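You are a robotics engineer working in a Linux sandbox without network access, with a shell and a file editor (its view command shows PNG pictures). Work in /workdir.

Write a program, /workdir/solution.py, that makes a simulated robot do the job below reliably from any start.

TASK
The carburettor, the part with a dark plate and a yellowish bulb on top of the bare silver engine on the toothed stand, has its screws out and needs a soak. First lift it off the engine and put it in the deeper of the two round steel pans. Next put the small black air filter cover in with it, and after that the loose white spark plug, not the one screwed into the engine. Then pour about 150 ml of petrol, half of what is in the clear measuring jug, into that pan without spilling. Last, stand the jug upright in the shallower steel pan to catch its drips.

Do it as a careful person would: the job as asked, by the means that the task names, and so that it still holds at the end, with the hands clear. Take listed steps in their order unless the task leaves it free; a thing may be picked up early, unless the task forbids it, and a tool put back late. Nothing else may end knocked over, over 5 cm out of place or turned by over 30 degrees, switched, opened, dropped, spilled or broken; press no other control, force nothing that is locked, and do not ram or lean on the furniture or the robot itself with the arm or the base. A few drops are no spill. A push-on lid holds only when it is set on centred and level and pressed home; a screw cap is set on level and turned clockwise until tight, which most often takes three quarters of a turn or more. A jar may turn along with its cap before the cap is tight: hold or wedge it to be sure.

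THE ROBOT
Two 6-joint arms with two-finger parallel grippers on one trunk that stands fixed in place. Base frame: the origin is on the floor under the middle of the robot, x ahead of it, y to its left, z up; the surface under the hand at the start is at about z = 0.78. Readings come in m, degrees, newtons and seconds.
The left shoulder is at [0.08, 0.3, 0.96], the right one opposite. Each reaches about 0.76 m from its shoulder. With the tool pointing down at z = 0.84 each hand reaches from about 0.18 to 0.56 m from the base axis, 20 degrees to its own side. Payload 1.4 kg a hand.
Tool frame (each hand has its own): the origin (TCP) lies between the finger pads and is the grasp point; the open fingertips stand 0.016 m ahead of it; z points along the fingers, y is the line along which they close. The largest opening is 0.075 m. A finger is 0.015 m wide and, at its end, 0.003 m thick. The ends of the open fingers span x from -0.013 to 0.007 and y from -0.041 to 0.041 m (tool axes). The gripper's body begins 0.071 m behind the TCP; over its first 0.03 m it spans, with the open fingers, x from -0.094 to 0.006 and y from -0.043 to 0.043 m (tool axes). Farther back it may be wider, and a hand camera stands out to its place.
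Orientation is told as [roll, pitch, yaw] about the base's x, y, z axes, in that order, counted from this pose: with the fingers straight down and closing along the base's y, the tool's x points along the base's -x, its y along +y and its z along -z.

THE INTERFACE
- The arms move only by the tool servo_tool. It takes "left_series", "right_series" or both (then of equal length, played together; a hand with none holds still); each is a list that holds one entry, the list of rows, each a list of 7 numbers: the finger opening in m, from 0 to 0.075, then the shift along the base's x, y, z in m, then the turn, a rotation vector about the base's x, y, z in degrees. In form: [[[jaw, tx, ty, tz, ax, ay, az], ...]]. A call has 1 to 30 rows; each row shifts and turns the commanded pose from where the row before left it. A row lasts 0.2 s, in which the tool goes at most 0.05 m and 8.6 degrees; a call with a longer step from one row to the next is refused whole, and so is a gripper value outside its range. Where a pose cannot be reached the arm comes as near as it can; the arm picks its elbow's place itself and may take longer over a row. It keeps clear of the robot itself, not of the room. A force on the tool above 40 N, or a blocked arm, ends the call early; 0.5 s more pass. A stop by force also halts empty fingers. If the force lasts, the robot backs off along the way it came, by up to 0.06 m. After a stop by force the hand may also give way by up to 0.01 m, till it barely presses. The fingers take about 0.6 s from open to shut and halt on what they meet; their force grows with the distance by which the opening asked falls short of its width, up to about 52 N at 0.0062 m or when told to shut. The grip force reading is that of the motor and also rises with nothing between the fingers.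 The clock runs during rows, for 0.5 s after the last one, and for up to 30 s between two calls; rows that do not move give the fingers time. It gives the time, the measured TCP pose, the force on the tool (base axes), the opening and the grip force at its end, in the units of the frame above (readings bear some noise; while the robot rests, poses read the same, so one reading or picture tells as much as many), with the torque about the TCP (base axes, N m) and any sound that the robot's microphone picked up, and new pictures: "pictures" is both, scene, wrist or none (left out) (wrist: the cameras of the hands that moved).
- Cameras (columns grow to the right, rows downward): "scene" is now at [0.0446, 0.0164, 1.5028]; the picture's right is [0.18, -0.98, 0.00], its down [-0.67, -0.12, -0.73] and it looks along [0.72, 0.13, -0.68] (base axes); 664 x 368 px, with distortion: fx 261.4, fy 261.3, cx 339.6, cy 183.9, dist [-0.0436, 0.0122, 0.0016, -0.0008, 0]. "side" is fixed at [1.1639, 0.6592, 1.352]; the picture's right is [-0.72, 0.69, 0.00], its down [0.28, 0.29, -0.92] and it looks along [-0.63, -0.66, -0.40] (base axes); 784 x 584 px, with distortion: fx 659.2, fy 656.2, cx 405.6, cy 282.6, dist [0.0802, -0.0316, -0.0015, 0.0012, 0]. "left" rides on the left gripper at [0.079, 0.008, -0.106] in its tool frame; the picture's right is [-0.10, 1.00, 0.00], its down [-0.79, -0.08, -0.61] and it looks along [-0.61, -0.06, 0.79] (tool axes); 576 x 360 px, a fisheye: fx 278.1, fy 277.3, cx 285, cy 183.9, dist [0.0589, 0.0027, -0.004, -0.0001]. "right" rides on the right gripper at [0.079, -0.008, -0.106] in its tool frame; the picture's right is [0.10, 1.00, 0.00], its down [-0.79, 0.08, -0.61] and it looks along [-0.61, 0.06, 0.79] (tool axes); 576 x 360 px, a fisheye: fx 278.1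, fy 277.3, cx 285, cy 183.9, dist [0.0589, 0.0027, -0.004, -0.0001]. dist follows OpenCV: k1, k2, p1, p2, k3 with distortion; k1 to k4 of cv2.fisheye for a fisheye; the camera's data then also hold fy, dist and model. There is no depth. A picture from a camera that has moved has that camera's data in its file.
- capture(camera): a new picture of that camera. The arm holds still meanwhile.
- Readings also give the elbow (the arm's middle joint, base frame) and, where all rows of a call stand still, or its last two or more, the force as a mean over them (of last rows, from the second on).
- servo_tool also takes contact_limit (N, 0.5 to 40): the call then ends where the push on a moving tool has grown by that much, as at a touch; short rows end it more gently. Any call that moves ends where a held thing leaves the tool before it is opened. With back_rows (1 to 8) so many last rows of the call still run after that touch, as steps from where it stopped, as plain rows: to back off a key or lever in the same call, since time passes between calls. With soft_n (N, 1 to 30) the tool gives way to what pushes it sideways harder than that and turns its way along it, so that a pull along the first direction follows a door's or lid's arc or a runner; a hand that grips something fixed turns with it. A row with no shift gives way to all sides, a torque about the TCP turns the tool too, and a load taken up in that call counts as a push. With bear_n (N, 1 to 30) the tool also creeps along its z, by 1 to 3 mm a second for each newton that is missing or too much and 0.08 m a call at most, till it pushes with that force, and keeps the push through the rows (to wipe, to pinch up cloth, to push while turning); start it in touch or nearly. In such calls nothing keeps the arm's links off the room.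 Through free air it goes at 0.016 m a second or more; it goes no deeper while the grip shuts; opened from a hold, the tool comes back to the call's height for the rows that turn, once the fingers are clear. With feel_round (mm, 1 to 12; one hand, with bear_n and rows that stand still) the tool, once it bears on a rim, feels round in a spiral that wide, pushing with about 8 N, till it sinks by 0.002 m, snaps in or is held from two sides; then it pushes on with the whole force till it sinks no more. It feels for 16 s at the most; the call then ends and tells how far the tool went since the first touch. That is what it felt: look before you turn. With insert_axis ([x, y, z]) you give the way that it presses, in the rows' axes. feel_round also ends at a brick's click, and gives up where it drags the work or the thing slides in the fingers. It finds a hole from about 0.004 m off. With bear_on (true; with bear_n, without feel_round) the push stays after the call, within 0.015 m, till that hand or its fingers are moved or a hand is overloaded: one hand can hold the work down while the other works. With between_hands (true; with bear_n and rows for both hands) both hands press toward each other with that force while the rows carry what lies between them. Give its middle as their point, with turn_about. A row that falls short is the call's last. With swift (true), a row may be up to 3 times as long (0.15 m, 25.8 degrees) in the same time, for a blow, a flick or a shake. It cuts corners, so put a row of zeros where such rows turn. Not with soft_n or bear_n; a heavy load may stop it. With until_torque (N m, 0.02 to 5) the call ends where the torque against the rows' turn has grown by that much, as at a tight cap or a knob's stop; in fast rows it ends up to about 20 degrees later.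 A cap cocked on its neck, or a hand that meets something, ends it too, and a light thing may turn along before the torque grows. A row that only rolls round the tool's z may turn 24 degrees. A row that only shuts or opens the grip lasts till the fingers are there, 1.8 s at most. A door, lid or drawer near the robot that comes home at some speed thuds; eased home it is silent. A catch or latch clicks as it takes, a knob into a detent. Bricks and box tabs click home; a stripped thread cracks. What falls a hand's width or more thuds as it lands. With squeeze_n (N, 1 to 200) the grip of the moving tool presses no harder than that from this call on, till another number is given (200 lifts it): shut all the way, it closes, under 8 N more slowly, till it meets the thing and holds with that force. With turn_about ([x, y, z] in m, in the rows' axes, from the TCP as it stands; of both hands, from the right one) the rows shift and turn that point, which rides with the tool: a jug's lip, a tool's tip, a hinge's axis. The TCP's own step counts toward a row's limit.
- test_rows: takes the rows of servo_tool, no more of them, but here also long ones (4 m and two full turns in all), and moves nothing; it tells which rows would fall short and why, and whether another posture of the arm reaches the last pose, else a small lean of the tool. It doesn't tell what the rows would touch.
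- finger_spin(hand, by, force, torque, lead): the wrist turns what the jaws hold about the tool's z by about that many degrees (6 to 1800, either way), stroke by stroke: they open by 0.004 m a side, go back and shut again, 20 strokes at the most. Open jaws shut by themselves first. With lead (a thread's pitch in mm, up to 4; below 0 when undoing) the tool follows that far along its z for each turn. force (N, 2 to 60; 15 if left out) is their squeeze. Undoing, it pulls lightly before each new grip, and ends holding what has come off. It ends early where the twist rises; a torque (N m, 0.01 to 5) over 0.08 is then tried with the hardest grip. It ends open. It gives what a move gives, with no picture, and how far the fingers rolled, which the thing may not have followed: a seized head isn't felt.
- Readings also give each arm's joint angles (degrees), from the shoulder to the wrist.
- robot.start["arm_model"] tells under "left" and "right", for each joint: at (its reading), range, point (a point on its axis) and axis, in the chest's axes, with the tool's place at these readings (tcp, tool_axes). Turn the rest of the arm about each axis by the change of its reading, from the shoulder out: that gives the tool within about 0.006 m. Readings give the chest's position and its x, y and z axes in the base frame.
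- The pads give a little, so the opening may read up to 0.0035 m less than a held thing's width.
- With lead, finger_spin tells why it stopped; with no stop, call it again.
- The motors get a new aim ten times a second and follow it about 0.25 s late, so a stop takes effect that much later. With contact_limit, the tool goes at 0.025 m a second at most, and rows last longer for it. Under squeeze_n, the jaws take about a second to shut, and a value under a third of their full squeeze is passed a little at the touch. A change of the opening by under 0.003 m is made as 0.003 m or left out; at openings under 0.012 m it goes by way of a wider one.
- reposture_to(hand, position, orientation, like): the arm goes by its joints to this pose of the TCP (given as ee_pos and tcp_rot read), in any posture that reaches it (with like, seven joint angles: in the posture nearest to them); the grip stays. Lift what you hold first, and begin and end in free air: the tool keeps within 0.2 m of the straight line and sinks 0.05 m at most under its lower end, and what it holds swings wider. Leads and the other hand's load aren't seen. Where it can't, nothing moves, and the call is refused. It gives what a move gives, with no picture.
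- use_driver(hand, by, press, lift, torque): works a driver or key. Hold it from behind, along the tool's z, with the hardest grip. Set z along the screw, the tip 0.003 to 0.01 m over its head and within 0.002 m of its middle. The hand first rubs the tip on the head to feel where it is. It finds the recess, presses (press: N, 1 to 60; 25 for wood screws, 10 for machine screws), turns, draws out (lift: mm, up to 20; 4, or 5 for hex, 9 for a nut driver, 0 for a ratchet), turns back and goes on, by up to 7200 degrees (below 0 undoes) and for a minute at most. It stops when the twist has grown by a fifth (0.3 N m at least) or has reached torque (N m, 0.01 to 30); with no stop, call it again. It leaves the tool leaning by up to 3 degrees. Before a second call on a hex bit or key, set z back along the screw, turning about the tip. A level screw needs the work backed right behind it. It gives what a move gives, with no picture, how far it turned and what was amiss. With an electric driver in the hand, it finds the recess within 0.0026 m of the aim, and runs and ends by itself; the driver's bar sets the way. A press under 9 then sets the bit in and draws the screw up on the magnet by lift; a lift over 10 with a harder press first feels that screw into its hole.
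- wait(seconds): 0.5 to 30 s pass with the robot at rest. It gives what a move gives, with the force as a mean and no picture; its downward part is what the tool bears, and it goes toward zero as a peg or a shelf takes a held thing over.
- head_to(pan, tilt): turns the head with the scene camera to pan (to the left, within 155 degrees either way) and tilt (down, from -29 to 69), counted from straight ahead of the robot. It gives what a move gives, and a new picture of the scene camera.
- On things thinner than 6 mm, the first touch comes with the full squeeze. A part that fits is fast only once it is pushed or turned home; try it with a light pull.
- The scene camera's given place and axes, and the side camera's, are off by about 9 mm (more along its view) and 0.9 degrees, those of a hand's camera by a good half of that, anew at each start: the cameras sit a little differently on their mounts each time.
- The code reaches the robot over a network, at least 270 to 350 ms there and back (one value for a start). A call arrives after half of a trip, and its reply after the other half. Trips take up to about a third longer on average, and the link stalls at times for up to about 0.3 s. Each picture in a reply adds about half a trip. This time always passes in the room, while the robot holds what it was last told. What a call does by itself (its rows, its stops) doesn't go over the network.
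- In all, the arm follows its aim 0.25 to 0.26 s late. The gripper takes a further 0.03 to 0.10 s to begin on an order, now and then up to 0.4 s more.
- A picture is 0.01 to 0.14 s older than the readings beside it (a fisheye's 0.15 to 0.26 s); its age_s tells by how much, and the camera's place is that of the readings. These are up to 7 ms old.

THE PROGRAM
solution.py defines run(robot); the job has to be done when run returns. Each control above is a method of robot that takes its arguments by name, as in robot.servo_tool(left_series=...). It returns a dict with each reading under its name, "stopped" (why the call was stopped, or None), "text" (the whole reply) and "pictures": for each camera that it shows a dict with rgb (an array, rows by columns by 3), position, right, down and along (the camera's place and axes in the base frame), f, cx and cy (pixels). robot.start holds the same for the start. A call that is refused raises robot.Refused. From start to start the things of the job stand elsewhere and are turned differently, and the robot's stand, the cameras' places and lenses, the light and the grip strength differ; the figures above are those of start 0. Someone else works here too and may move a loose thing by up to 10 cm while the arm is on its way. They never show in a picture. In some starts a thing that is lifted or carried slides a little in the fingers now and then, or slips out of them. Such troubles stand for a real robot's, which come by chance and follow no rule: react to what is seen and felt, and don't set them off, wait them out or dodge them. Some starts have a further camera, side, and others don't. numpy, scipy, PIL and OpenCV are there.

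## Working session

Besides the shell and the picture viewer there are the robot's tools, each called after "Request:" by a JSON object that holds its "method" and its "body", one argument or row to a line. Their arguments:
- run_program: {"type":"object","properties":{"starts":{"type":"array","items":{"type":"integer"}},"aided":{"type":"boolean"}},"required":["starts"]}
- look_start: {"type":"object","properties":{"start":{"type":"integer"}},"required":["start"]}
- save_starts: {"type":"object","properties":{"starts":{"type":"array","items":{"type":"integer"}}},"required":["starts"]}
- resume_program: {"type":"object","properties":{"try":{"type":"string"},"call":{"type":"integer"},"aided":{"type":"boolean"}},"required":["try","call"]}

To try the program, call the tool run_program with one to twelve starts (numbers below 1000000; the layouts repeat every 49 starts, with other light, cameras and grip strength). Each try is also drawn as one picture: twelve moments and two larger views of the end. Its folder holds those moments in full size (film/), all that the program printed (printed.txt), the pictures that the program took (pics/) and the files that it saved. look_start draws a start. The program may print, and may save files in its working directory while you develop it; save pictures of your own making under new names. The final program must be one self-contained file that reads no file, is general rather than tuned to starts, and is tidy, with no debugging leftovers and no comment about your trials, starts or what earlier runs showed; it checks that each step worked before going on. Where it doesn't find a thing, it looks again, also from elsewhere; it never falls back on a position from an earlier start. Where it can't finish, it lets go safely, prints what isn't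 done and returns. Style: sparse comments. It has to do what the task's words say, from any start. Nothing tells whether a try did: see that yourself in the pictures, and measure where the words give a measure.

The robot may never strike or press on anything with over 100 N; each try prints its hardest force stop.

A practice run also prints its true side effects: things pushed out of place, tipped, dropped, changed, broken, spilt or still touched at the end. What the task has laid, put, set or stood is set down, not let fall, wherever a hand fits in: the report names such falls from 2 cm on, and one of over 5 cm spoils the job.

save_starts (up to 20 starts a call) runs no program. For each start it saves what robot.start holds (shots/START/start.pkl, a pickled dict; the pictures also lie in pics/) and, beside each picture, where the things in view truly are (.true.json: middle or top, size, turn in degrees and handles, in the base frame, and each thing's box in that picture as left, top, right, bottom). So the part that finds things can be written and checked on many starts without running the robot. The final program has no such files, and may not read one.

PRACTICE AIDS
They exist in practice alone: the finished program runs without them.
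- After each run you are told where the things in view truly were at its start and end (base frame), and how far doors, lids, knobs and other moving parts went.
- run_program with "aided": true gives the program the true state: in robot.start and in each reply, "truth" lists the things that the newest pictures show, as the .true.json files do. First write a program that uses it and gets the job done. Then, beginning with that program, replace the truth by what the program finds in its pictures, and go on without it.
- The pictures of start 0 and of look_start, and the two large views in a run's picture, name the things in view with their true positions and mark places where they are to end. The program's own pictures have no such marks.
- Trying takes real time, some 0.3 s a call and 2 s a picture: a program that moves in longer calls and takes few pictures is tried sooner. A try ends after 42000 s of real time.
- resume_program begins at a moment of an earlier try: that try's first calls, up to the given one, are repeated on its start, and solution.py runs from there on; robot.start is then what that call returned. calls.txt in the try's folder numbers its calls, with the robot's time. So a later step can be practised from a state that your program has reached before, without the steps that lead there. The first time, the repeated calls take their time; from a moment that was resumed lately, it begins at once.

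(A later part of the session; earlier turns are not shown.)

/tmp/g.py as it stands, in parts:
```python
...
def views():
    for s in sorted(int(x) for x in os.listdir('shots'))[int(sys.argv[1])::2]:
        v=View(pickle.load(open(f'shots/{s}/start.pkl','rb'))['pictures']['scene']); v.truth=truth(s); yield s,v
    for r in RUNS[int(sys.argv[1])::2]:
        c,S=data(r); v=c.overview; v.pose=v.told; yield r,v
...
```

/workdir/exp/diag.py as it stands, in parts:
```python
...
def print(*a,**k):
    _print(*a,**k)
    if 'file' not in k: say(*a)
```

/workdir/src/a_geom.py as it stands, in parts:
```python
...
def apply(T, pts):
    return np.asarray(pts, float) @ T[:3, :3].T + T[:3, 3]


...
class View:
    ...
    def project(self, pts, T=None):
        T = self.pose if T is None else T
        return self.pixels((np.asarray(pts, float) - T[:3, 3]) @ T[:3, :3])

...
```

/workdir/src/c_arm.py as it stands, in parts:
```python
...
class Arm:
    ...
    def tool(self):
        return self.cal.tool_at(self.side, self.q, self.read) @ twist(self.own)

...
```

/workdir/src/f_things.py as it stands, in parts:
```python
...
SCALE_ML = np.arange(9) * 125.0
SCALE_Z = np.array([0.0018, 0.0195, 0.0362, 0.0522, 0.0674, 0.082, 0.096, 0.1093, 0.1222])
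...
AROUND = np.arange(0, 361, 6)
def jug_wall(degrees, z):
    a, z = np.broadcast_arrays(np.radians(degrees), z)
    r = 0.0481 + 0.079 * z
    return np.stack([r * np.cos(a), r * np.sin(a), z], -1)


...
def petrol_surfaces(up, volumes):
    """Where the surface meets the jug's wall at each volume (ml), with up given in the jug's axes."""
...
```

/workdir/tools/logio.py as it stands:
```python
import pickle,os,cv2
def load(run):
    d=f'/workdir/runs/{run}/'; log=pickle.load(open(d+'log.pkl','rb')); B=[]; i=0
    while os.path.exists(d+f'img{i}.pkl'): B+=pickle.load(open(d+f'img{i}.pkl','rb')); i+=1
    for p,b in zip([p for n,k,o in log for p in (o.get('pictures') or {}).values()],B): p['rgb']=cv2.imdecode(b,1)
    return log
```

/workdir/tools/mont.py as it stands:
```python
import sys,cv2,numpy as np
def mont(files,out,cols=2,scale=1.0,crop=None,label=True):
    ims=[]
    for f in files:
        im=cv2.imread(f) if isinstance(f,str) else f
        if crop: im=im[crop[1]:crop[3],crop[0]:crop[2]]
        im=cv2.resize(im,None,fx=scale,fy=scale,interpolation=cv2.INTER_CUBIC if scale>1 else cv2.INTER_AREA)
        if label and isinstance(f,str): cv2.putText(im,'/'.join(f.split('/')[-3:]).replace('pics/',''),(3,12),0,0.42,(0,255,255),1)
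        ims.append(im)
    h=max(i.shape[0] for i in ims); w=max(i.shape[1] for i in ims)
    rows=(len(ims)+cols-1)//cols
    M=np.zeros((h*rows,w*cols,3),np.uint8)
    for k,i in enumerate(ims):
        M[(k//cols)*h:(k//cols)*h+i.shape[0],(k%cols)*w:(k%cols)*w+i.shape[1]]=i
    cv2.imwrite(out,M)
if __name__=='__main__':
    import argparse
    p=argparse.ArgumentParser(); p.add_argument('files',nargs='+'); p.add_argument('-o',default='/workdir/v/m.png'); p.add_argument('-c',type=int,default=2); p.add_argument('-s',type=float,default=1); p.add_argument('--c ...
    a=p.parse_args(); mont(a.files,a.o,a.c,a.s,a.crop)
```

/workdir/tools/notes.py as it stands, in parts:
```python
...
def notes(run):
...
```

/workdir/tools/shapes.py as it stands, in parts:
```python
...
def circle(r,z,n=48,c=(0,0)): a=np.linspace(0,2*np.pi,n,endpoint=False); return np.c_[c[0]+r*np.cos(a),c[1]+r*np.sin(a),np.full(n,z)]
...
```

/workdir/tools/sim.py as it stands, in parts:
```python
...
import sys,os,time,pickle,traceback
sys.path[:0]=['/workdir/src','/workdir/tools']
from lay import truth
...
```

Request:
{"method": "run_program", "body": {
  "starts": [0,17,18,19,20,23,25,26,28,35],
  "aided": true
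}}

```text
start 0: the program ran to its end; ended at 1187 s after 408 calls; force stops 0; side effects: none; picture: runs/019_start0/film.png
truly, at the start (base frame, m): carburettor middle [0.562, 0.174, 1.049], turned -125.0 degrees; steel wash tin middle [0.472, -0.097, 0.809], turned 101.0 degrees; air filter cover middle [0.556, 0.428, 0.793], turned 12.0 degrees; new spark plug middle [0.4, 0.284, 0.789], turned -90.0 degrees; measuring jug middle [0.541, -0.415, 0.852], turned -93.0 degrees; screw dish middle [0.785, -0.272, 0.801], turned -14.0 degrees; starter cup middle [0.541, 0.187, 0.982], turned to 0.0 degrees (shut 0.0, open 360.0); sprocket engine stand middle [0.557, 0.165, 0.85], turned -90.0 degrees; bare engine middle [0.556, 0.18, 0.985], turned -125.0 degrees; choke lever middle [0.533, 0.198, 1.059], turned to 0.0 degrees (shut 0.0, open 40.0); intake block middle [0.567, 0.159, 1.021], turned -125.0 degrees; stop switch wire middle [0.639, 0.237, 0.992]; primer bulb middle [0.549, 0.133, 1.046], slid to -0.0 (shut 0.0, open 0.006); throttle lever middle [0.581, 0.138, 1.046], turned to -0.0 degrees (shut 0.0, open 60.0); spark plug middle [0.621, 0.113, 0.97], turned -125.0 degrees; oily cotton rag middle [0.662, -0.638, 0.794]
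truly, at the end (base frame, m): carburettor middle [0.468, -0.088, 0.802], turned -170.0 degrees; steel wash tin middle [0.472, -0.097, 0.809], turned 101.0 degrees; air filter cover middle [0.461, -0.082, 0.834], turned 40.0 degrees; new spark plug middle [0.509, -0.106, 0.793], turned -96.0 degrees; measuring jug middle [0.784, -0.287, 0.866], turned -111.0 degrees; screw dish middle [0.785, -0.272, 0.801], turned -14.0 degrees
truly, parts that move: starter cup turns from 0 (shut) to 360 (open) degrees: 0 at the start, 0 to 0 on the way, 0 at the end; choke lever turns from 0 (shut) to 40 (open) degrees: 0 at the start, 0 to 0 on the way, 0 at the end; primer bulb slides from 0 (shut) to 6 (open) mm: -0 at the start, -0 to -0 on the way, -0 at the end; throttle lever turns from 0 (shut) to 60 (open) degrees: -0 at the start, -0 to -0 on the way, -0 at the end; toolbox hasp turns from 186 (shut) to 0 (open) degrees: -0 at the start, -0 to -0 on the way, -0 at the end
cwd /workdir/runs/019_start0 {}
Trouble: the fingers have no proper hold
Done; poured about 181 of 300 ml.
cpu 278 real 5567

start 17: the program ran to its end; ended at 978 s after 349 calls; force stops 0; side effects: none; picture: runs/019_start17/film.png
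truly, at the start (base frame, m): carburettor middle [0.512, 0.174, 1.049], turned -125.0 degrees; steel wash tin middle [0.483, -0.073, 0.809], turned 68.0 degrees; air filter cover middle [0.486, 0.351, 0.793], turned -165.0 degrees; new spark plug middle [0.35, 0.284, 0.789], turned -90.0 degrees; measuring jug middle [0.385, -0.363, 0.852], turned 90.0 degrees; screw dish middle [0.725, -0.252, 0.801], turned 57.0 degrees; starter cup middle [0.491, 0.187, 0.982], turned to 0.0 degrees (shut 0.0, open 360.0); sprocket engine stand middle [0.507, 0.165, 0.85], turned -90.0 degrees; bare engine middle [0.506, 0.18, 0.985], turned -125.0 degrees; choke lever middle [0.483, 0.198, 1.059], turned to 0.0 degrees (shut 0.0, open 40.0); intake block middle [0.517, 0.159, 1.021], turned -125.0 degrees; primer bulb middle [0.499, 0.133, 1.046], slid to -0.0 (shut 0.0, open 0.006); stop switch wire middle [0.589, 0.237, 0.992]; throttle lever middle [0.531, 0.138, 1.046], turned to -0.0 degrees (shut 0.0, open 60.0); spark plug middle [0.571, 0.113, 0.97], turned -125.0 degrees; oily cotton rag middle [0.612, -0.638, 0.794]
truly, at the end (base frame, m): carburettor middle [0.474, -0.068, 0.802], turned -149.0 degrees; steel wash tin middle [0.484, -0.073, 0.809], turned 67.0 degrees; air filter cover middle [0.466, -0.073, 0.834], turned -140.0 degrees; new spark plug middle [0.528, -0.099, 0.793], turned -45.0 degrees; measuring jug middle [0.726, -0.263, 0.866], turned -64.0 degrees; screw dish middle [0.725, -0.252, 0.801], turned 57.0 degrees
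truly, parts that move: starter cup turns from 0 (shut) to 360 (open) degrees: 0 at the start, 0 to 0 on the way, 0 at the end; choke lever turns from 0 (shut) to 40 (open) degrees: 0 at the start, 0 to 0 on the way, 0 at the end; primer bulb slides from 0 (shut) to 6 (open) mm: -0 at the start, -0 to -0 on the way, -0 at the end; throttle lever turns from 0 (shut) to 60 (open) degrees: -0 at the start, -0 to -0 on the way, -0 at the end; toolbox hasp turns from 186 (shut) to 0 (open) degrees: -0 at the start, -0 to -0 on the way, -0 at the end
cwd /workdir/runs/019_start17 {}
Trouble: something is in the way over the shallow pan
Done; poured about 176 of 301 ml.
cpu 236 real 4853

start 18: the program ran to its end; ended at 1219 s after 383 calls; force stops 0; side effects: none; picture: runs/019_start18/film.png
truly, at the start (base frame, m): carburettor middle [0.462, 0.174, 1.049], turned -125.0 degrees; steel wash tin middle [0.359, -0.167, 0.809], turned 175.0 degrees; air filter cover middle [0.485, 0.343, 0.793], turned 132.0 degrees; new spark plug middle [0.3, 0.284, 0.789], turned -90.0 degrees; measuring jug middle [0.381, -0.373, 0.852], turned 44.0 degrees; screw dish middle [0.612, -0.28, 0.801], turned -46.0 degrees; sprocket engine stand middle [0.457, 0.165, 0.85], turned -90.0 degrees; starter cup middle [0.441, 0.187, 0.982], turned to 0.0 degrees (shut 0.0, open 360.0); bare engine middle [0.456, 0.18, 0.985], turned -125.0 degrees; choke lever middle [0.433, 0.198, 1.059], turned to 0.0 degrees (shut 0.0, open 40.0); intake block middle [0.467, 0.159, 1.021], turned -125.0 degrees; stop switch wire middle [0.539, 0.237, 0.992]; primer bulb middle [0.449, 0.133, 1.046], slid to -0.0 (shut 0.0, open 0.006); throttle lever middle [0.481, 0.138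, 1.046], turned to -0.0 degrees (shut 0.0, open 60.0); spark plug middle [0.521, 0.113, 0.97], turned -125.0 degrees; oily cotton rag middle [0.562, -0.638, 0.794]
truly, at the end (base frame, m): carburettor middle [0.353, -0.162, 0.802], turned -179.0 degrees; steel wash tin middle [0.36, -0.167, 0.809], turned 176.0 degrees; air filter cover middle [0.346, -0.156, 0.834], turned 0.0 degrees; new spark plug middle [0.398, -0.192, 0.792], turned 1.0 degrees; measuring jug middle [0.612, -0.289, 0.866], turned -59.0 degrees; screw dish middle [0.612, -0.28, 0.801], turned -46.0 degrees; throttle lever middle [0.336, -0.199, 0.799], turned to -0.0 degrees (shut 0.0, open 60.0); starter cup middle [0.441, 0.187, 0.982], turned to 0.0 degrees (shut 0.0, open 360.0); primer bulb middle [0.313, -0.175, 0.799], slid to -0.0 (shut 0.0, open 0.006); bare engine middle [0.456, 0.18, 0.985], turned -125.0 degrees
truly, parts that move: starter cup turns from 0 (shut) to 360 (open) degrees: 0 at the start, 0 to 0 on the way, 0 at the end; choke lever turns from 0 (shut) to 40 (open) degrees: 0 at the start, 0 to 0 on the way, 0 at the end; primer bulb slides from 0 (shut) to 6 (open) mm: -0 at the start, -0 to -0 on the way, -0 at the end; throttle lever turns from 0 (shut) to 60 (open) degrees: -0 at the start, -0 to -0 on the way, -0 at the end; toolbox hasp turns from 186 (shut) to 0 (open) degrees: -0 at the start, -0 to -0 on the way, -0 at the end
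cwd /workdir/runs/019_start18 {}
Done; poured about 174 of 298 ml.
cpu 336 real 5773

start 19: the program ran to its end; ended at 3286 s after 499 calls; force stops 0; side effects: carburettor on the floor; picture: runs/019_start19/film.png
truly, at the start (base frame, m): carburettor middle [0.462, 0.174, 1.049], turned -125.0 degrees; steel wash tin middle [0.416, -0.177, 0.809], turned -82.0 degrees; air filter cover middle [0.354, 0.46, 0.793], turned 38.0 degrees; new spark plug middle [0.3, 0.284, 0.789], turned -90.0 degrees; measuring jug middle [0.462, -0.401, 0.852], turned 73.0 degrees; screw dish middle [0.649, -0.09, 0.801], turned 100.0 degrees; sprocket engine stand middle [0.457, 0.165, 0.85], turned -90.0 degrees; starter cup middle [0.441, 0.187, 0.982], turned to 0.0 degrees (shut 0.0, open 360.0); bare engine middle [0.456, 0.18, 0.985], turned -125.0 degrees; choke lever middle [0.433, 0.198, 1.059], turned to 0.0 degrees (shut 0.0, open 40.0); intake block middle [0.467, 0.159, 1.021], turned -125.0 degrees; stop switch wire middle [0.539, 0.237, 0.992]; primer bulb middle [0.449, 0.133, 1.046], slid to -0.0 (shut 0.0, open 0.006); throttle lever middle [0.481, 0.138, 1.046], turned to -0.0 degrees (shut 0.0, open 60.0); spark plug middle [0.521, 0.113, 0.97], turned -125.0 degrees; oily cotton rag middle [0.562, -0.638, 0.794]
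truly, at the end (base frame, m): carburettor middle [0.13, -1.397, 0.018], turned -165.0 degrees; steel wash tin middle [0.416, -0.177, 0.809], turned -82.0 degrees; air filter cover middle [0.354, 0.46, 0.793], turned 38.0 degrees; new spark plug middle [0.3, 0.284, 0.789], turned -90.0 degrees; measuring jug middle [0.462, -0.401, 0.852], turned 73.0 degrees; screw dish middle [0.649, -0.09, 0.801], turned 100.0 degrees; starter cup middle [0.442, 0.188, 0.982], turned to 0.0 degrees (shut 0.0, open 360.0); bare engine middle [0.456, 0.181, 0.985], turned -125.0 degrees
truly, parts that move: starter cup turns from 0 (shut) to 360 (open) degrees: 0 at the start, 0 to 0 on the way, 0 at the end; choke lever turns from 0 (shut) to 40 (open) degrees: 0 at the start, 0 to 0 on the way, 0 at the end; primer bulb slides from 0 (shut) to 6 (open) mm: -0 at the start, -0 to -0 on the way, -0 at the end; throttle lever turns from 0 (shut) to 60 (open) degrees: -0 at the start, -0 to -0 on the way, -0 at the end; toolbox hasp turns from 186 (shut) to 0 (open) degrees: -0 at the start, -0 to -0 on the way, -0 at the end; toolbox lid turns from 0 (shut) to 180 (open) degrees: 180 at the start, 180 to 180 on the way, 180 at the end
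cwd /workdir/runs/019_start19 {'carb': 22}
Trouble: DEV DROP
Trouble: the carburettor is nowhere to be seen
Trouble: the carburettor is nowhere to be seen
Trouble: no way to grip the carburettor
Trouble: the carburettor is nowhere to be seen
Trouble: the carburettor is nowhere to be seen
Not done (the carburettor is nowhere to be seen): put the carburettor in the deep pan; put the air filter cover in the deep pan; put the spark plug in the deep pan; pour the petrol; stand the jug in the shallow pan
cpu 1988 real 5515

start 20: the program ran to its end; ended at 1184 s after 398 calls; force stops 0; side effects: none; picture: runs/019_start20/film.png
truly, at the start (base frame, m): carburettor middle [0.512, 0.174, 1.049], turned -125.0 degrees; steel wash tin middle [0.389, -0.133, 0.809], turned 129.0 degrees; air filter cover middle [0.544, 0.391, 0.793], turned -165.0 degrees; new spark plug middle [0.35, 0.284, 0.789], turned -90.0 degrees; measuring jug middle [0.526, -0.444, 0.852], turned -125.0 degrees; screw dish middle [0.748, -0.246, 0.801], turned 88.0 degrees; starter cup middle [0.491, 0.187, 0.982], turned to 0.0 degrees (shut 0.0, open 360.0); sprocket engine stand middle [0.507, 0.165, 0.85], turned -90.0 degrees; bare engine middle [0.506, 0.18, 0.985], turned -125.0 degrees; choke lever middle [0.483, 0.198, 1.059], turned to 0.0 degrees (shut 0.0, open 40.0); intake block middle [0.517, 0.159, 1.021], turned -125.0 degrees; primer bulb middle [0.499, 0.133, 1.046], slid to -0.0 (shut 0.0, open 0.006); stop switch wire middle [0.589, 0.237, 0.992]; throttle lever middle [0.531, 0.138, 1.046], turned to -0.0 degrees (shut 0.0, open 60.0); spark plug middle [0.571, 0.113, 0.97], turned -125.0 degrees; oily cotton rag middle [0.612, -0.638, 0.794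]
truly, at the end (base frame, m): carburettor middle [0.386, -0.118, 0.802], turned -168.0 degrees; steel wash tin middle [0.39, -0.133, 0.809], turned 129.0 degrees; air filter cover middle [0.375, -0.117, 0.834], turned -160.0 degrees; new spark plug middle [0.424, -0.166, 0.799], turned -155.0 degrees; measuring jug middle [0.748, -0.257, 0.866], turned -77.0 degrees; screw dish middle [0.748, -0.246, 0.801], turned 88.0 degrees
truly, parts that move: starter cup turns from 0 (shut) to 360 (open) degrees: 0 at the start, 0 to 0 on the way, 0 at the end; choke lever turns from 0 (shut) to 40 (open) degrees: 0 at the start, 0 to 0 on the way, 0 at the end; primer bulb slides from 0 (shut) to 6 (open) mm: -0 at the start, -0 to -0 on the way, -0 at the end; throttle lever turns from 0 (shut) to 60 (open) degrees: -0 at the start, -0 to -0 on the way, -0 at the end; toolbox hasp turns from 186 (shut) to 0 (open) degrees: -0 at the start, -0 to -0 on the way, -0 at the end
cwd /workdir/runs/019_start20 {'carb': 3}
Trouble: DEV DROP
Done; poured about 173 of 301 ml.
cpu 323 real 5981

start 23: the program ran to its end; ended at 1007 s after 353 calls; force stops 0; side effects: none; picture: runs/019_start23/film.png
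truly, at the start (base frame, m): carburettor middle [0.462, 0.174, 1.049], turned -125.0 degrees; steel wash tin middle [0.344, -0.1, 0.809], turned 107.0 degrees; air filter cover middle [0.3, 0.43, 0.793], turned 153.0 degrees; new spark plug middle [0.3, 0.284, 0.789], turned -90.0 degrees; measuring jug middle [0.388, -0.455, 0.852], turned -115.0 degrees; screw dish middle [0.627, -0.102, 0.801], turned 97.0 degrees; sprocket engine stand middle [0.457, 0.165, 0.85], turned -90.0 degrees; starter cup middle [0.441, 0.187, 0.982], turned to 0.0 degrees (shut 0.0, open 360.0); bare engine middle [0.456, 0.18, 0.985], turned -125.0 degrees; choke lever middle [0.433, 0.198, 1.059], turned to 0.0 degrees (shut 0.0, open 40.0); intake block middle [0.467, 0.159, 1.021], turned -125.0 degrees; stop switch wire middle [0.539, 0.237, 0.992]; primer bulb middle [0.449, 0.133, 1.046], slid to -0.0 (shut 0.0, open 0.006); throttle lever middle [0.481, 0.138, 1.046], turned to -0.0 degrees (shut 0.0, open 60.0); spark plug middle [0.521, 0.113, 0.97], turned -125.0 degrees; oily cotton rag middle [0.562, -0.638, 0.794]
truly, at the end (base frame, m): carburettor middle [0.341, -0.091, 0.802], turned -171.0 degrees; steel wash tin middle [0.345, -0.102, 0.809], turned 105.0 degrees; air filter cover middle [0.332, -0.086, 0.834], turned 19.0 degrees; new spark plug middle [0.368, -0.139, 0.793], turned -32.0 degrees; measuring jug middle [0.637, -0.105, 0.866], turned -35.0 degrees; screw dish middle [0.627, -0.102, 0.801], turned 97.0 degrees; starter cup middle [0.441, 0.187, 0.982], turned to 0.0 degrees (shut 0.0, open 360.0); bare engine middle [0.456, 0.18, 0.985], turned -125.0 degrees
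truly, parts that move: starter cup turns from 0 (shut) to 360 (open) degrees: 0 at the start, 0 to 0 on the way, 0 at the end; choke lever turns from 0 (shut) to 40 (open) degrees: 0 at the start, 0 to 0.1 on the way, 0.1 at the end; primer bulb slides from 0 (shut) to 6 (open) mm: -0 at the start, -0 to -0 on the way, -0 at the end; throttle lever turns from 0 (shut) to 60 (open) degrees: -0 at the start, -0 to -0 on the way, -0 at the end; toolbox hasp turns from 186 (shut) to 0 (open) degrees: -0 at the start, -0 to -0 on the way, -0 at the end
cwd /workdir/runs/019_start23 {}
Done; poured about 182 of 303 ml.
cpu 241 real 5060

start 25: the program ran to its end; ended at 1158 s after 391 calls; force stops 0; side effects: none; picture: runs/019_start25/film.png
truly, at the start (base frame, m): carburettor middle [0.512, 0.174, 1.049], turned -125.0 degrees; steel wash tin middle [0.429, -0.155, 0.809], turned 179.0 degrees; air filter cover middle [0.364, 0.392, 0.793], turned -76.0 degrees; new spark plug middle [0.35, 0.284, 0.789], turned -90.0 degrees; measuring jug middle [0.52, -0.403, 0.852], turned -144.0 degrees; screw dish middle [0.747, -0.253, 0.801], turned 2.0 degrees; starter cup middle [0.491, 0.187, 0.982], turned to 0.0 degrees (shut 0.0, open 360.0); sprocket engine stand middle [0.507, 0.165, 0.85], turned -90.0 degrees; bare engine middle [0.506, 0.18, 0.985], turned -125.0 degrees; choke lever middle [0.483, 0.198, 1.059], turned to 0.0 degrees (shut 0.0, open 40.0); intake block middle [0.517, 0.159, 1.021], turned -125.0 degrees; primer bulb middle [0.499, 0.133, 1.046], slid to -0.0 (shut 0.0, open 0.006); stop switch wire middle [0.589, 0.237, 0.992]; throttle lever middle [0.531, 0.138, 1.046], turned to -0.0 degrees (shut 0.0, open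 60.0); spark plug middle [0.571, 0.113, 0.97], turned -125.0 degrees; oily cotton rag middle [0.612, -0.638, 0.794]
truly, at the end (base frame, m): carburettor middle [0.395, -0.232, 0.802], turned -169.0 degrees; steel wash tin middle [0.406, -0.241, 0.809], turned 179.0 degrees; air filter cover middle [0.372, -0.254, 0.826], turned -155.0 degrees; new spark plug middle [0.461, -0.247, 0.793], turned 8.0 degrees; measuring jug middle [0.749, -0.265, 0.866], turned -72.0 degrees; screw dish middle [0.747, -0.253, 0.801], turned 2.0 degrees; throttle lever middle [0.385, -0.272, 0.799], turned to -0.0 degrees (shut 0.0, open 60.0); choke lever middle [0.391, -0.195, 0.812], turned to 0.0 degrees (shut 0.0, open 40.0)
truly, parts that move: starter cup turns from 0 (shut) to 360 (open) degrees: 0 at the start, 0 to 0 on the way, 0 at the end; choke lever turns from 0 (shut) to 40 (open) degrees: 0 at the start, 0 to 0 on the way, 0 at the end; primer bulb slides from 0 (shut) to 6 (open) mm: -0 at the start, -0 to -0 on the way, -0 at the end; throttle lever turns from 0 (shut) to 60 (open) degrees: -0 at the start, -0 to -0 on the way, -0 at the end; toolbox hasp turns from 186 (shut) to 0 (open) degrees: -0 at the start, -0 to -0 on the way, -0 at the end
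cwd /workdir/runs/019_start25 {}
Trouble: something is in the way over the shallow pan
Done; poured about 166 of 306 ml.
cpu 330 real 5314

start 26: the program ran to its end; ended at 1229 s after 391 calls; force stops 0; side effects: none; picture: runs/019_start26/film.png
truly, at the start (base frame, m): carburettor middle [0.462, 0.174, 1.049], turned -125.0 degrees; steel wash tin middle [0.41, -0.121, 0.809], turned -179.0 degrees; air filter cover middle [0.428, 0.374, 0.793], turned -165.0 degrees; new spark plug middle [0.3, 0.284, 0.789], turned -90.0 degrees; measuring jug middle [0.34, -0.408, 0.852], turned 7.0 degrees; screw dish middle [0.675, -0.071, 0.801], turned -37.0 degrees; sprocket engine stand middle [0.457, 0.165, 0.85], turned -90.0 degrees; starter cup middle [0.441, 0.187, 0.982], turned to 0.0 degrees (shut 0.0, open 360.0); bare engine middle [0.456, 0.18, 0.985], turned -125.0 degrees; choke lever middle [0.433, 0.198, 1.059], turned to 0.0 degrees (shut 0.0, open 40.0); intake block middle [0.467, 0.159, 1.021], turned -125.0 degrees; stop switch wire middle [0.539, 0.237, 0.992]; primer bulb middle [0.449, 0.133, 1.046], slid to -0.0 (shut 0.0, open 0.006); throttle lever middle [0.481, 0.138, 1.046], turned to -0.0 degrees (shut 0.0, open 60.0); spark plug middle [0.521, 0.113, 0.97], turned -125.0 degrees; oily cotton rag middle [0.562, -0.638, 0.794]
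truly, at the end (base frame, m): carburettor middle [0.404, -0.117, 0.802], turned -166.0 degrees; steel wash tin middle [0.411, -0.122, 0.809], turned -180.0 degrees; air filter cover middle [0.394, -0.112, 0.834], turned -160.0 degrees; new spark plug middle [0.449, -0.155, 0.792], turned 7.0 degrees; measuring jug middle [0.665, -0.082, 0.866], turned -127.0 degrees; screw dish middle [0.675, -0.071, 0.801], turned -37.0 degrees; starter cup middle [0.441, 0.187, 0.982], turned to 0.0 degrees (shut 0.0, open 360.0); bare engine middle [0.456, 0.18, 0.985], turned -125.0 degrees
truly, parts that move: starter cup turns from 0 (shut) to 360 (open) degrees: 0 at the start, 0 to 0 on the way, 0 at the end; choke lever turns from 0 (shut) to 40 (open) degrees: 0 at the start, 0 to 0 on the way, 0 at the end; primer bulb slides from 0 (shut) to 6 (open) mm: -0 at the start, -0 to -0 on the way, -0 at the end; throttle lever turns from 0 (shut) to 60 (open) degrees: -0 at the start, -0 to -0 on the way, -0 at the end; toolbox hasp turns from 186 (shut) to 0 (open) degrees: -0 at the start, -0 to -0 on the way, -0 at the end
cwd /workdir/runs/019_start26 {'carb': 12}
Trouble: DEV DROP
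Done; poured about 177 of 304 ml.
cpu 384 real 5532

start 28: the program ran to its end; ended at 1096 s after 379 calls; force stops 0; side effects: none; picture: runs/019_start28/film.png
truly, at the start (base frame, m): carburettor middle [0.562, 0.224, 1.049], turned -125.0 degrees; steel wash tin middle [0.567, -0.083, 0.809], turned 80.0 degrees; air filter cover middle [0.543, 0.519, 0.793], turned -55.0 degrees; new spark plug middle [0.4, 0.334, 0.789], turned -90.0 degrees; measuring jug middle [0.511, -0.396, 0.852], turned -120.0 degrees; screw dish middle [0.795, -0.053, 0.801], turned 5.0 degrees; sprocket engine stand middle [0.557, 0.215, 0.85], turned -90.0 degrees; starter cup middle [0.541, 0.237, 0.982], turned to 0.0 degrees (shut 0.0, open 360.0); bare engine middle [0.556, 0.23, 0.985], turned -125.0 degrees; choke lever middle [0.533, 0.248, 1.059], turned to 0.0 degrees (shut 0.0, open 40.0); intake block middle [0.567, 0.209, 1.021], turned -125.0 degrees; primer bulb middle [0.549, 0.183, 1.046], slid to -0.0 (shut 0.0, open 0.006); throttle lever middle [0.581, 0.188, 1.046], turned to -0.0 degrees (shut 0.0, open 60.0); spark plug middle [0.621, 0.163, 0.97], turned -125.0 degrees; stop switch wire middle [0.639, 0.287, 0.992]
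truly, at the end (base frame, m): carburettor middle [0.558, -0.082, 0.802], turned -147.0 degrees; steel wash tin middle [0.567, -0.083, 0.809], turned 80.0 degrees; air filter cover middle [0.548, -0.082, 0.834], turned -142.0 degrees; new spark plug middle [0.604, -0.065, 0.792], turned 11.0 degrees; measuring jug middle [0.807, -0.064, 0.866], turned -72.0 degrees; screw dish middle [0.795, -0.053, 0.801], turned 6.0 degrees
truly, parts that move: starter cup turns from 0 (shut) to 360 (open) degrees: 0 at the start, 0 to 0 on the way, 0 at the end; choke lever turns from 0 (shut) to 40 (open) degrees: 0 at the start, 0 to 0 on the way, 0 at the end; primer bulb slides from 0 (shut) to 6 (open) mm: -0 at the start, -0 to -0 on the way, -0 at the end; throttle lever turns from 0 (shut) to 60 (open) degrees: -0 at the start, -0 to -0 on the way, -0 at the end; toolbox hasp turns from 186 (shut) to 0 (open) degrees: -0 at the start, -0 to -0 on the way, -0 at the end
cwd /workdir/runs/019_start28 {}
Trouble: the fingers have no proper hold
Done; poured about 184 of 301 ml.
cpu 267 real 6079

start 35: the program ran to its end; ended at 1108 s after 389 calls; force stops 0; side effects: none; picture: runs/019_start35/film.png
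truly, at the start (base frame, m): carburettor middle [0.512, 0.124, 1.049], turned -125.0 degrees; steel wash tin middle [0.394, -0.124, 0.809], turned -10.0 degrees; air filter cover middle [0.453, 0.302, 0.793], turned -131.0 degrees; new spark plug middle [0.35, 0.234, 0.789], turned -90.0 degrees; measuring jug middle [0.555, -0.463, 0.852], turned 73.0 degrees; screw dish middle [0.668, -0.161, 0.801], turned 1.0 degrees; starter cup middle [0.491, 0.137, 0.982], turned to 0.0 degrees (shut 0.0, open 360.0); sprocket engine stand middle [0.507, 0.115, 0.85], turned -90.0 degrees; bare engine middle [0.506, 0.13, 0.985], turned -125.0 degrees; choke lever middle [0.483, 0.148, 1.059], turned to 0.0 degrees (shut 0.0, open 40.0); stop switch wire middle [0.589, 0.187, 0.992]; intake block middle [0.517, 0.109, 1.021], turned -125.0 degrees; primer bulb middle [0.499, 0.083, 1.046], slid to -0.0 (shut 0.0, open 0.006); throttle lever middle [0.531, 0.088, 1.046], turned to -0.0 degrees (shut 0.0, open 60.0); spark plug middle [0.571, 0.063, 0.97], turned -125.0 degrees
truly, at the end (base frame, m): carburettor middle [0.397, -0.114, 0.802], turned -170.0 degrees; steel wash tin middle [0.402, -0.126, 0.809], turned -11.0 degrees; air filter cover middle [0.38, -0.121, 0.83], turned -164.0 degrees; new spark plug middle [0.424, -0.16, 0.792], turned 14.0 degrees; measuring jug middle [0.674, -0.173, 0.866], turned -68.0 degrees; screw dish middle [0.668, -0.161, 0.801], turned 1.0 degrees
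truly, parts that move: starter cup turns from 0 (shut) to 360 (open) degrees: 0 at the start, 0 to 0 on the way, 0 at the end; choke lever turns from 0 (shut) to 40 (open) degrees: 0 at the start, 0 to 0 on the way, 0 at the end; primer bulb slides from 0 (shut) to 6 (open) mm: -0 at the start, -0 to -0 on the way, -0 at the end; throttle lever turns from 0 (shut) to 60 (open) degrees: -0 at the start, -0 to -0 on the way, -0 at the end; toolbox hasp turns from 186 (shut) to 0 (open) degrees: -0 at the start, -0 to -0 on the way, -0 at the end
cwd /workdir/runs/019_start35 {}
Done; poured about 174 of 301 ml.
cpu 266 real 5525
```

```bash
cd /workdir; for s in 0 17 18 20 23 25 26 28 35; do echo "s$s: $(grep petrol runs/019_start$s/diag.txt | grep -v Not | awk '{printf "%s %s/%s ",$1,$3,$4}')"; done; grep -A40 "identify dish" runs/019_start17/diag.txt | cut -c1-200; ls runs/019_start17 runs/019_start17/film
```

```text
s0: [364] 0.63/302 [364] 0.64/297 [364] 0.63/300 [383] 0.58/120 [383] 0.67/115 [383] 0.59/120 
s17: [292] 0.60/301 [292] 0.59/306 [292] 0.52/297 [313] 0.52/119 [313] 0.60/128 [313] 0.47/131 
s18: [345] 0.55/301 [345] 0.51/300 [345] 0.52/293 [364] 0.54/114 [364] 0.61/126 [364] 0.46/131 
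s20: [352] 0.56/303 [352] 0.49/300 [352] 0.54/300 [376] 0.57/126 [376] 0.69/126 [376] 0.62/132 
s23: [311] 0.38/305 [311] 0.45/307 [311] 0.48/295 [329] 0.54/117 [329] 0.56/121 [329] 0.40/123 
s25: [335] 0.50/309 [335] 0.52/304 [335] 0.49/305 [354] 0.37/143 [354] 0.41/138 [354] 0.50/139 
s26: [349] 0.46/308 [349] 0.43/305 [349] 0.43/299 [368] 0.47/119 [368] 0.43/125 [368] 0.35/136 
s28: [339] 0.42/303 [339] 0.37/301 [339] 0.39/300 [359] 0.30/117 [359] 0.40/114 [359] 0.23/120 
s35: [348] 0.50/300 [348] 0.48/300 [348] 0.46/303 [370] 0.56/125 [370] 0.45/128 [370] 0.39/129 
[210] identify dish 3 0.34 err 3,4,-0 yaw 0 tilt 1/0 guess err 3,0,-1 yaw 0 tilt 0/0 1s
[220] identify tin 3 0.50 err 2,1,-1 yaw 0 tilt 1/0 guess err 4,2,-1 yaw 0 tilt 0/0 2s
[230] identify jug 3 0.31 err 1,1,1 yaw 1 tilt 0/0 guess err -3,2,0 yaw 6 tilt 0/0 5s
[235] track jug False was err 1,1,1 yaw 1 tilt 0/0 now err 2,-2,3 yaw 1 tilt 1/0 2s
[239] track jug False was err 2,-2,3 yaw 1 tilt 1/0 now err 2,-2,4 yaw 1 tilt 0/0 3s
[251] release jug [-329. -152.   78.]
[260] identify jug 3 0.38 err 1,-1,1 yaw -0 tilt 1/0 guess err 1,2,0 yaw 0 tilt 0/0 4s
[266] track jug False was err 1,-1,1 yaw -0 tilt 1/0 now err 3,-2,1 yaw -3 tilt 0/0 3s
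[271] track jug False was err 3,-2,1 yaw -3 tilt 0/0 now err 3,-2,1 yaw -3 tilt 0/0 3s
[280] in_hand jug was err -1,-1,2 yaw -4 tilt 2/2 now err 3,-0,2 yaw -2 tilt 2/2 w 0.0098 1s
[283] track tin False was err 2,1,-1 yaw 0 tilt 1/0 now err 2,1,-1 yaw 0 tilt 1/0 2s
[292] in_hand jug was err 2,-2,2 yaw -2 tilt 40/40 now err 3,0,2 yaw -1 tilt 40/40 w 0.0095 3s
[292] petrol 0.60 301 {'tilt': 40}
[292] petrol 0.59 306 {'tilt': 40}
[292] petrol 0.52 297 {'tilt': 40}
[297] track tin False was err 2,1,-1 yaw 0 tilt 1/0 now err 2,1,-1 yaw 0 tilt 1/0 2s
[297] in_hand jug was err 4,-1,3 yaw -2 tilt 50/50 now err 4,-0,3 yaw -2 tilt 50/50 w 0.0095 1s
[313] in_hand jug was err 3,-2,0 yaw -1 tilt 25/25 now err 3,-2,1 yaw -0 tilt 25/25 w 0.0095 2s
[313] petrol 0.52 119 {'tilt': 25}
[313] petrol 0.60 128 {'tilt': 25}
[313] petrol 0.47 131 {'tilt': 25}
[319] in_hand jug was err 3,1,0 yaw -1 tilt 2/2 now err 4,1,0 yaw -1 tilt 2/2 w 0.0095 1s
[320] track dish False was err 3,4,-0 yaw 0 tilt 1/0 now err 3,4,-0 yaw 0 tilt 1/0 2s
[327] Trouble: something is in the way over the shallow pan
[334] in_hand jug was err 3,-1,-0 yaw 0 tilt 0/0 now err 4,-0,1 yaw -0 tilt 1/0 w 0.0095 1s
[335] track dish False was err 3,4,-0 yaw 0 tilt 1/0 now err 3,4,-0 yaw 0 tilt 1/0 1s
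[341] release jug [  3. -19.  90.]
[349] after jug 3 0.30 was err 4,0,4 yaw -2 tilt 0/0 now err 3,-0,2 yaw 0 tilt 1/0
[349] Done; poured about 176 of 301 ml.
[349] cpu 236 real 4853
runs/019_start17:
calls.txt
diag.txt
film
film.png
img0.pkl
img1.pkl
img2.pkl
log.pkl
notes.pkl
pics
printed.txt
solution.py

runs/019_start17/film:
00_0s.png
01_59s.png
02_105s.png
03_215s.png
04_300s.png
05_419s.png
06_535s.png
07_678s.png
08_727s.png
09_814s.png
10_911s.png
11_978s.png
```

View /workdir/runs/019_start17/film.png

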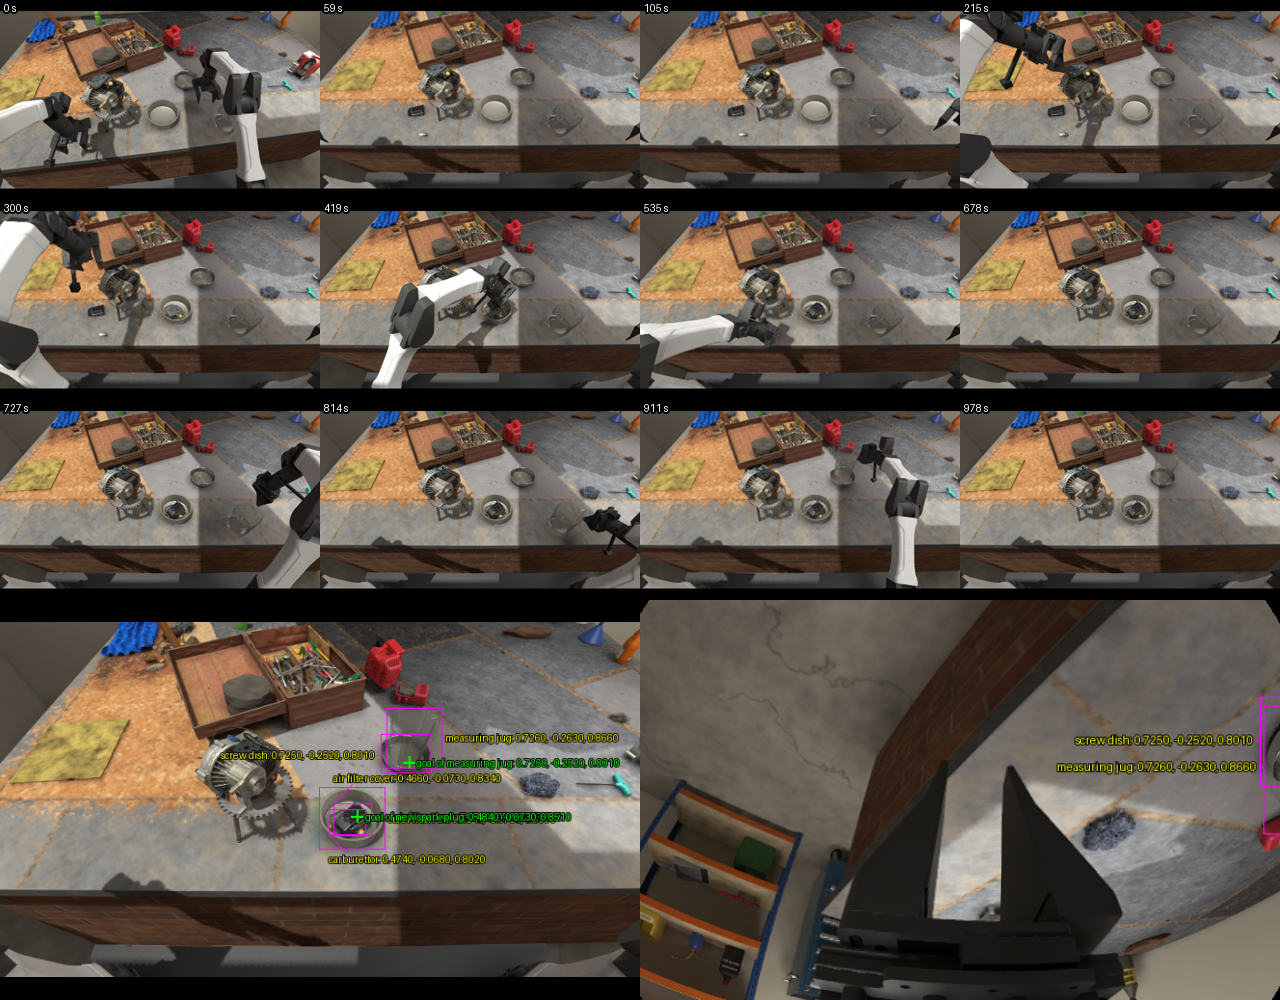

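```bash
cd /workdir && cat tools/notes.py | head -40; cat > /tmp/v1.py <<'EOF'
import sys; sys.path[:0]=['/workdir/tools','/workdir/src']
from h_job import *
r, a, ml = np.meshgrid(np.sqrt((np.arange(12) + 0.5) / 12), AROUND[1:], np.arange(2.5, 1240, 5))
drops = jug_wall(a, np.interp(ml, np.r_[SCALE_ML, 1240], np.r_[SCALE_Z, 0.144])); drops[..., :2] *= r[..., None]*0.972
for t in (56,60,64,66,68,69,70,71,72,73):
    up=np.array([math.sin(math.radians(t)),0,math.cos(math.radians(t))])
    print(t,[round(1240*((drops@up)<np.array(l)@up).mean()) for l in ((-0.0695,0,0.145),(-0.064,0,0.144),(-0.058,0,0.144))])
import logio
from mont import *
ims=[]
for s in (17,25,28):
    log=logio.load(f'019_start{s}')
    I=[i for i,(n,k,o) in enumerate(log) if 'right' in (o.get('pictures') or {})]
    print(s,I[-9:])
    for i in ([I[-8],I[-4],I[-1]] if s!=28 else [I[-7],I[-3],I[-1]]):
        p=log[i][2]['pictures']['right']; im=(255*(p['rgb'][::-1,::-1,::-1]/255)**0.75).astype(np.uint8).copy(); cv2.putText(im,f'{s} {i}',(3,14),0,0.5,(0,255,255),1); ims.append(im)
mont(ims,'v/a.png',3)
EOF
python /tmp/v1.py
```

```text
from data import *
from h_job import *
import g_scene
cv2.setNumThreads(1)
Note=namedtuple('Note','what name views T things before out')
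def notes(run):
    log=logio.load(run); out=[]
    for w,n,V,T,pre,bef,o in pickle.load(open(f'/workdir/runs/{run}/notes.pkl','rb')):
        vs=[]
        for d in V:
            v=object.__new__(Shot if 'side' in d else View); v.__dict__.update(d); v.rgb=list(log[v.i][2]['pictures'].values())[0]['rgb']; v.links=None; v.name=w
            if 'mask' not in d:
                v.mask=np.ones((v.h,v.w),np.uint8)
                if d.get('balls'): v.hide(*zip(*d['balls']))
            vs.append(v)
        out.append(Note(w,n,vs,T,pre,bef,o))
    head=next(v for N in out for v in N.views if not v.fisheye)
    ov=View(next(o for n,k,o in log if n=='head_to')['pictures']['scene'])
    st=log[0][2]; c=Frozen({h:Kinematics(st['arm_model'][h],pose(np.array(st['chest axes']).T,st['chest position'])) for h in SIDES},ov)
    D=inv(head.told)@head.pose; c.head=np.r_[rotvec(D[:3,:3]),D[:3,3]]; c.log=log
    return c,out
class Frozen(Calibration):
    def place(s,v):
        if not isinstance(v,Shot): return super().place(v)
        if not hasattr(v,'base'): v.base=v.tool@inv(twist(v.own)); v.mnt=inv(v.tool)@v.pose
        v.tool=v.base@twist(v.own); v.pose=v.tool@v.mnt; return v
def scene_of(N):
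    sc=Scene(None)
    sc.note('carb',N.things['engine']@ON_ENGINE); sc.before={n:None for n in N.before}; sc.things.pop('carb')
    for n,T in N.things.items():
        if n in KINDS: sc.things[n]=(T,KINDS[n].shape.solids)
    return sc
CEN={'carb':(0,0,0.0185),'cover':(0,0,0.0133),'plug':(0,0,0),'tin':(0,0,0.0285),'dish':(0,0,0.0205),'jug':(0.0155,0,0.072)}
def err(n,T,v): return ((apply(T,CEN[n])-v.truth[NAMES[n]]['centre'])*1e3).round().astype(int)
def runs(p): return sorted(os.path.basename(d) for d in glob.glob(f'/workdir/runs/{p}_start*'))
56 [339, 391, 461]
60 [252, 303, 372]
64 [175, 222, 288]
66 [140, 186, 249]
68 [109, 151, 212]
69 [94, 135, 194]
70 [81, 120, 176]
71 [68, 105, 159]
72 [56, 90, 143]
73 [45, 77, 128]
17 [292, 296, 307, 310, 313, 319, 334, 344, 346]
25 [335, 338, 348, 351, 354, 362, 377, 386, 388]
28 [333, 336, 339, 343, 353, 356, 359, 365, 376]
```

View /workdir/v/a.png

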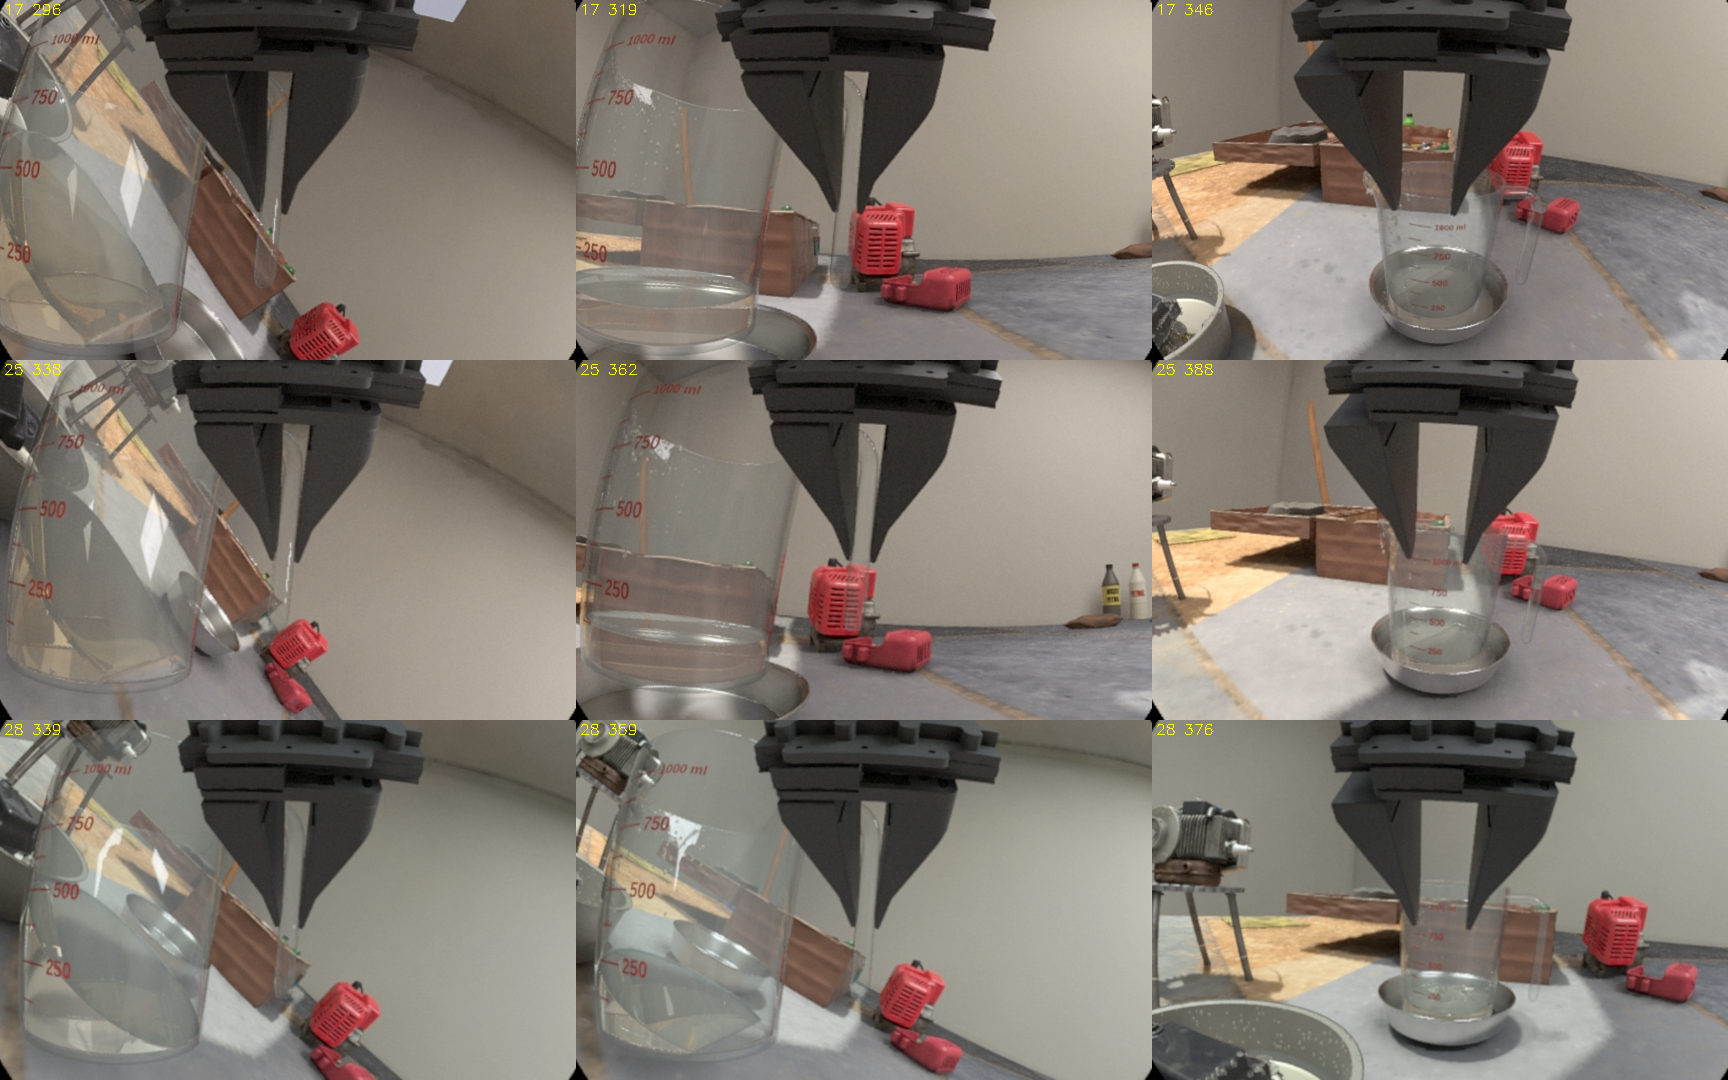

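```bash
cd /workdir && cat > /tmp/v2.py <<'EOF'
import sys; sys.path[:0]=['/workdir/tools','/workdir/src']
from notes import *
from mont import *
ims=[]
for s in (25,28,20):
    c,N=notes(f'019_start{s}')
    n=[n for n in N if n.what=='in_hand' and n.name=='jug'][-1]; v=n.views[-1]; P=v.tool@n.out
    base=(255*(v.rgb[:,:,::-1]/255)**0.9).astype(np.uint8); base=cv2.resize(base,None,fx=3,fy=3,interpolation=cv2.INTER_CUBIC); im=base.copy()
    for vol,col in ((125,(0,255,0)),(150,(255,0,0))):
        sh,=petrol_surfaces(P[2,:3],[vol]); pts=sh.lines[0][0] if hasattr(sh,'lines') else None
        low, high = (jug_wall(AROUND, z) * (0.972, 0.972, 1) for z in (SCALE_Z[0], 0.144)); up=P[2,:3]
        lev=np.interp(vol,SCALE_ML,SCALE_Z)*up[2]; pts=low+(high-low)*((lev-low@up)/((high-low)@up))[:,None]
        for p in v.project(apply(P,pts)): cv2.circle(im,tuple(((p+0.5)*3).astype(int)),1,col,-1)
    for x in (base,im): ims.append(x[::-1,::-1][620:1080,0:680].copy())
mont(ims,'v/a.png',2)
EOF
python /tmp/v2.py
```

```text
(no output)
```

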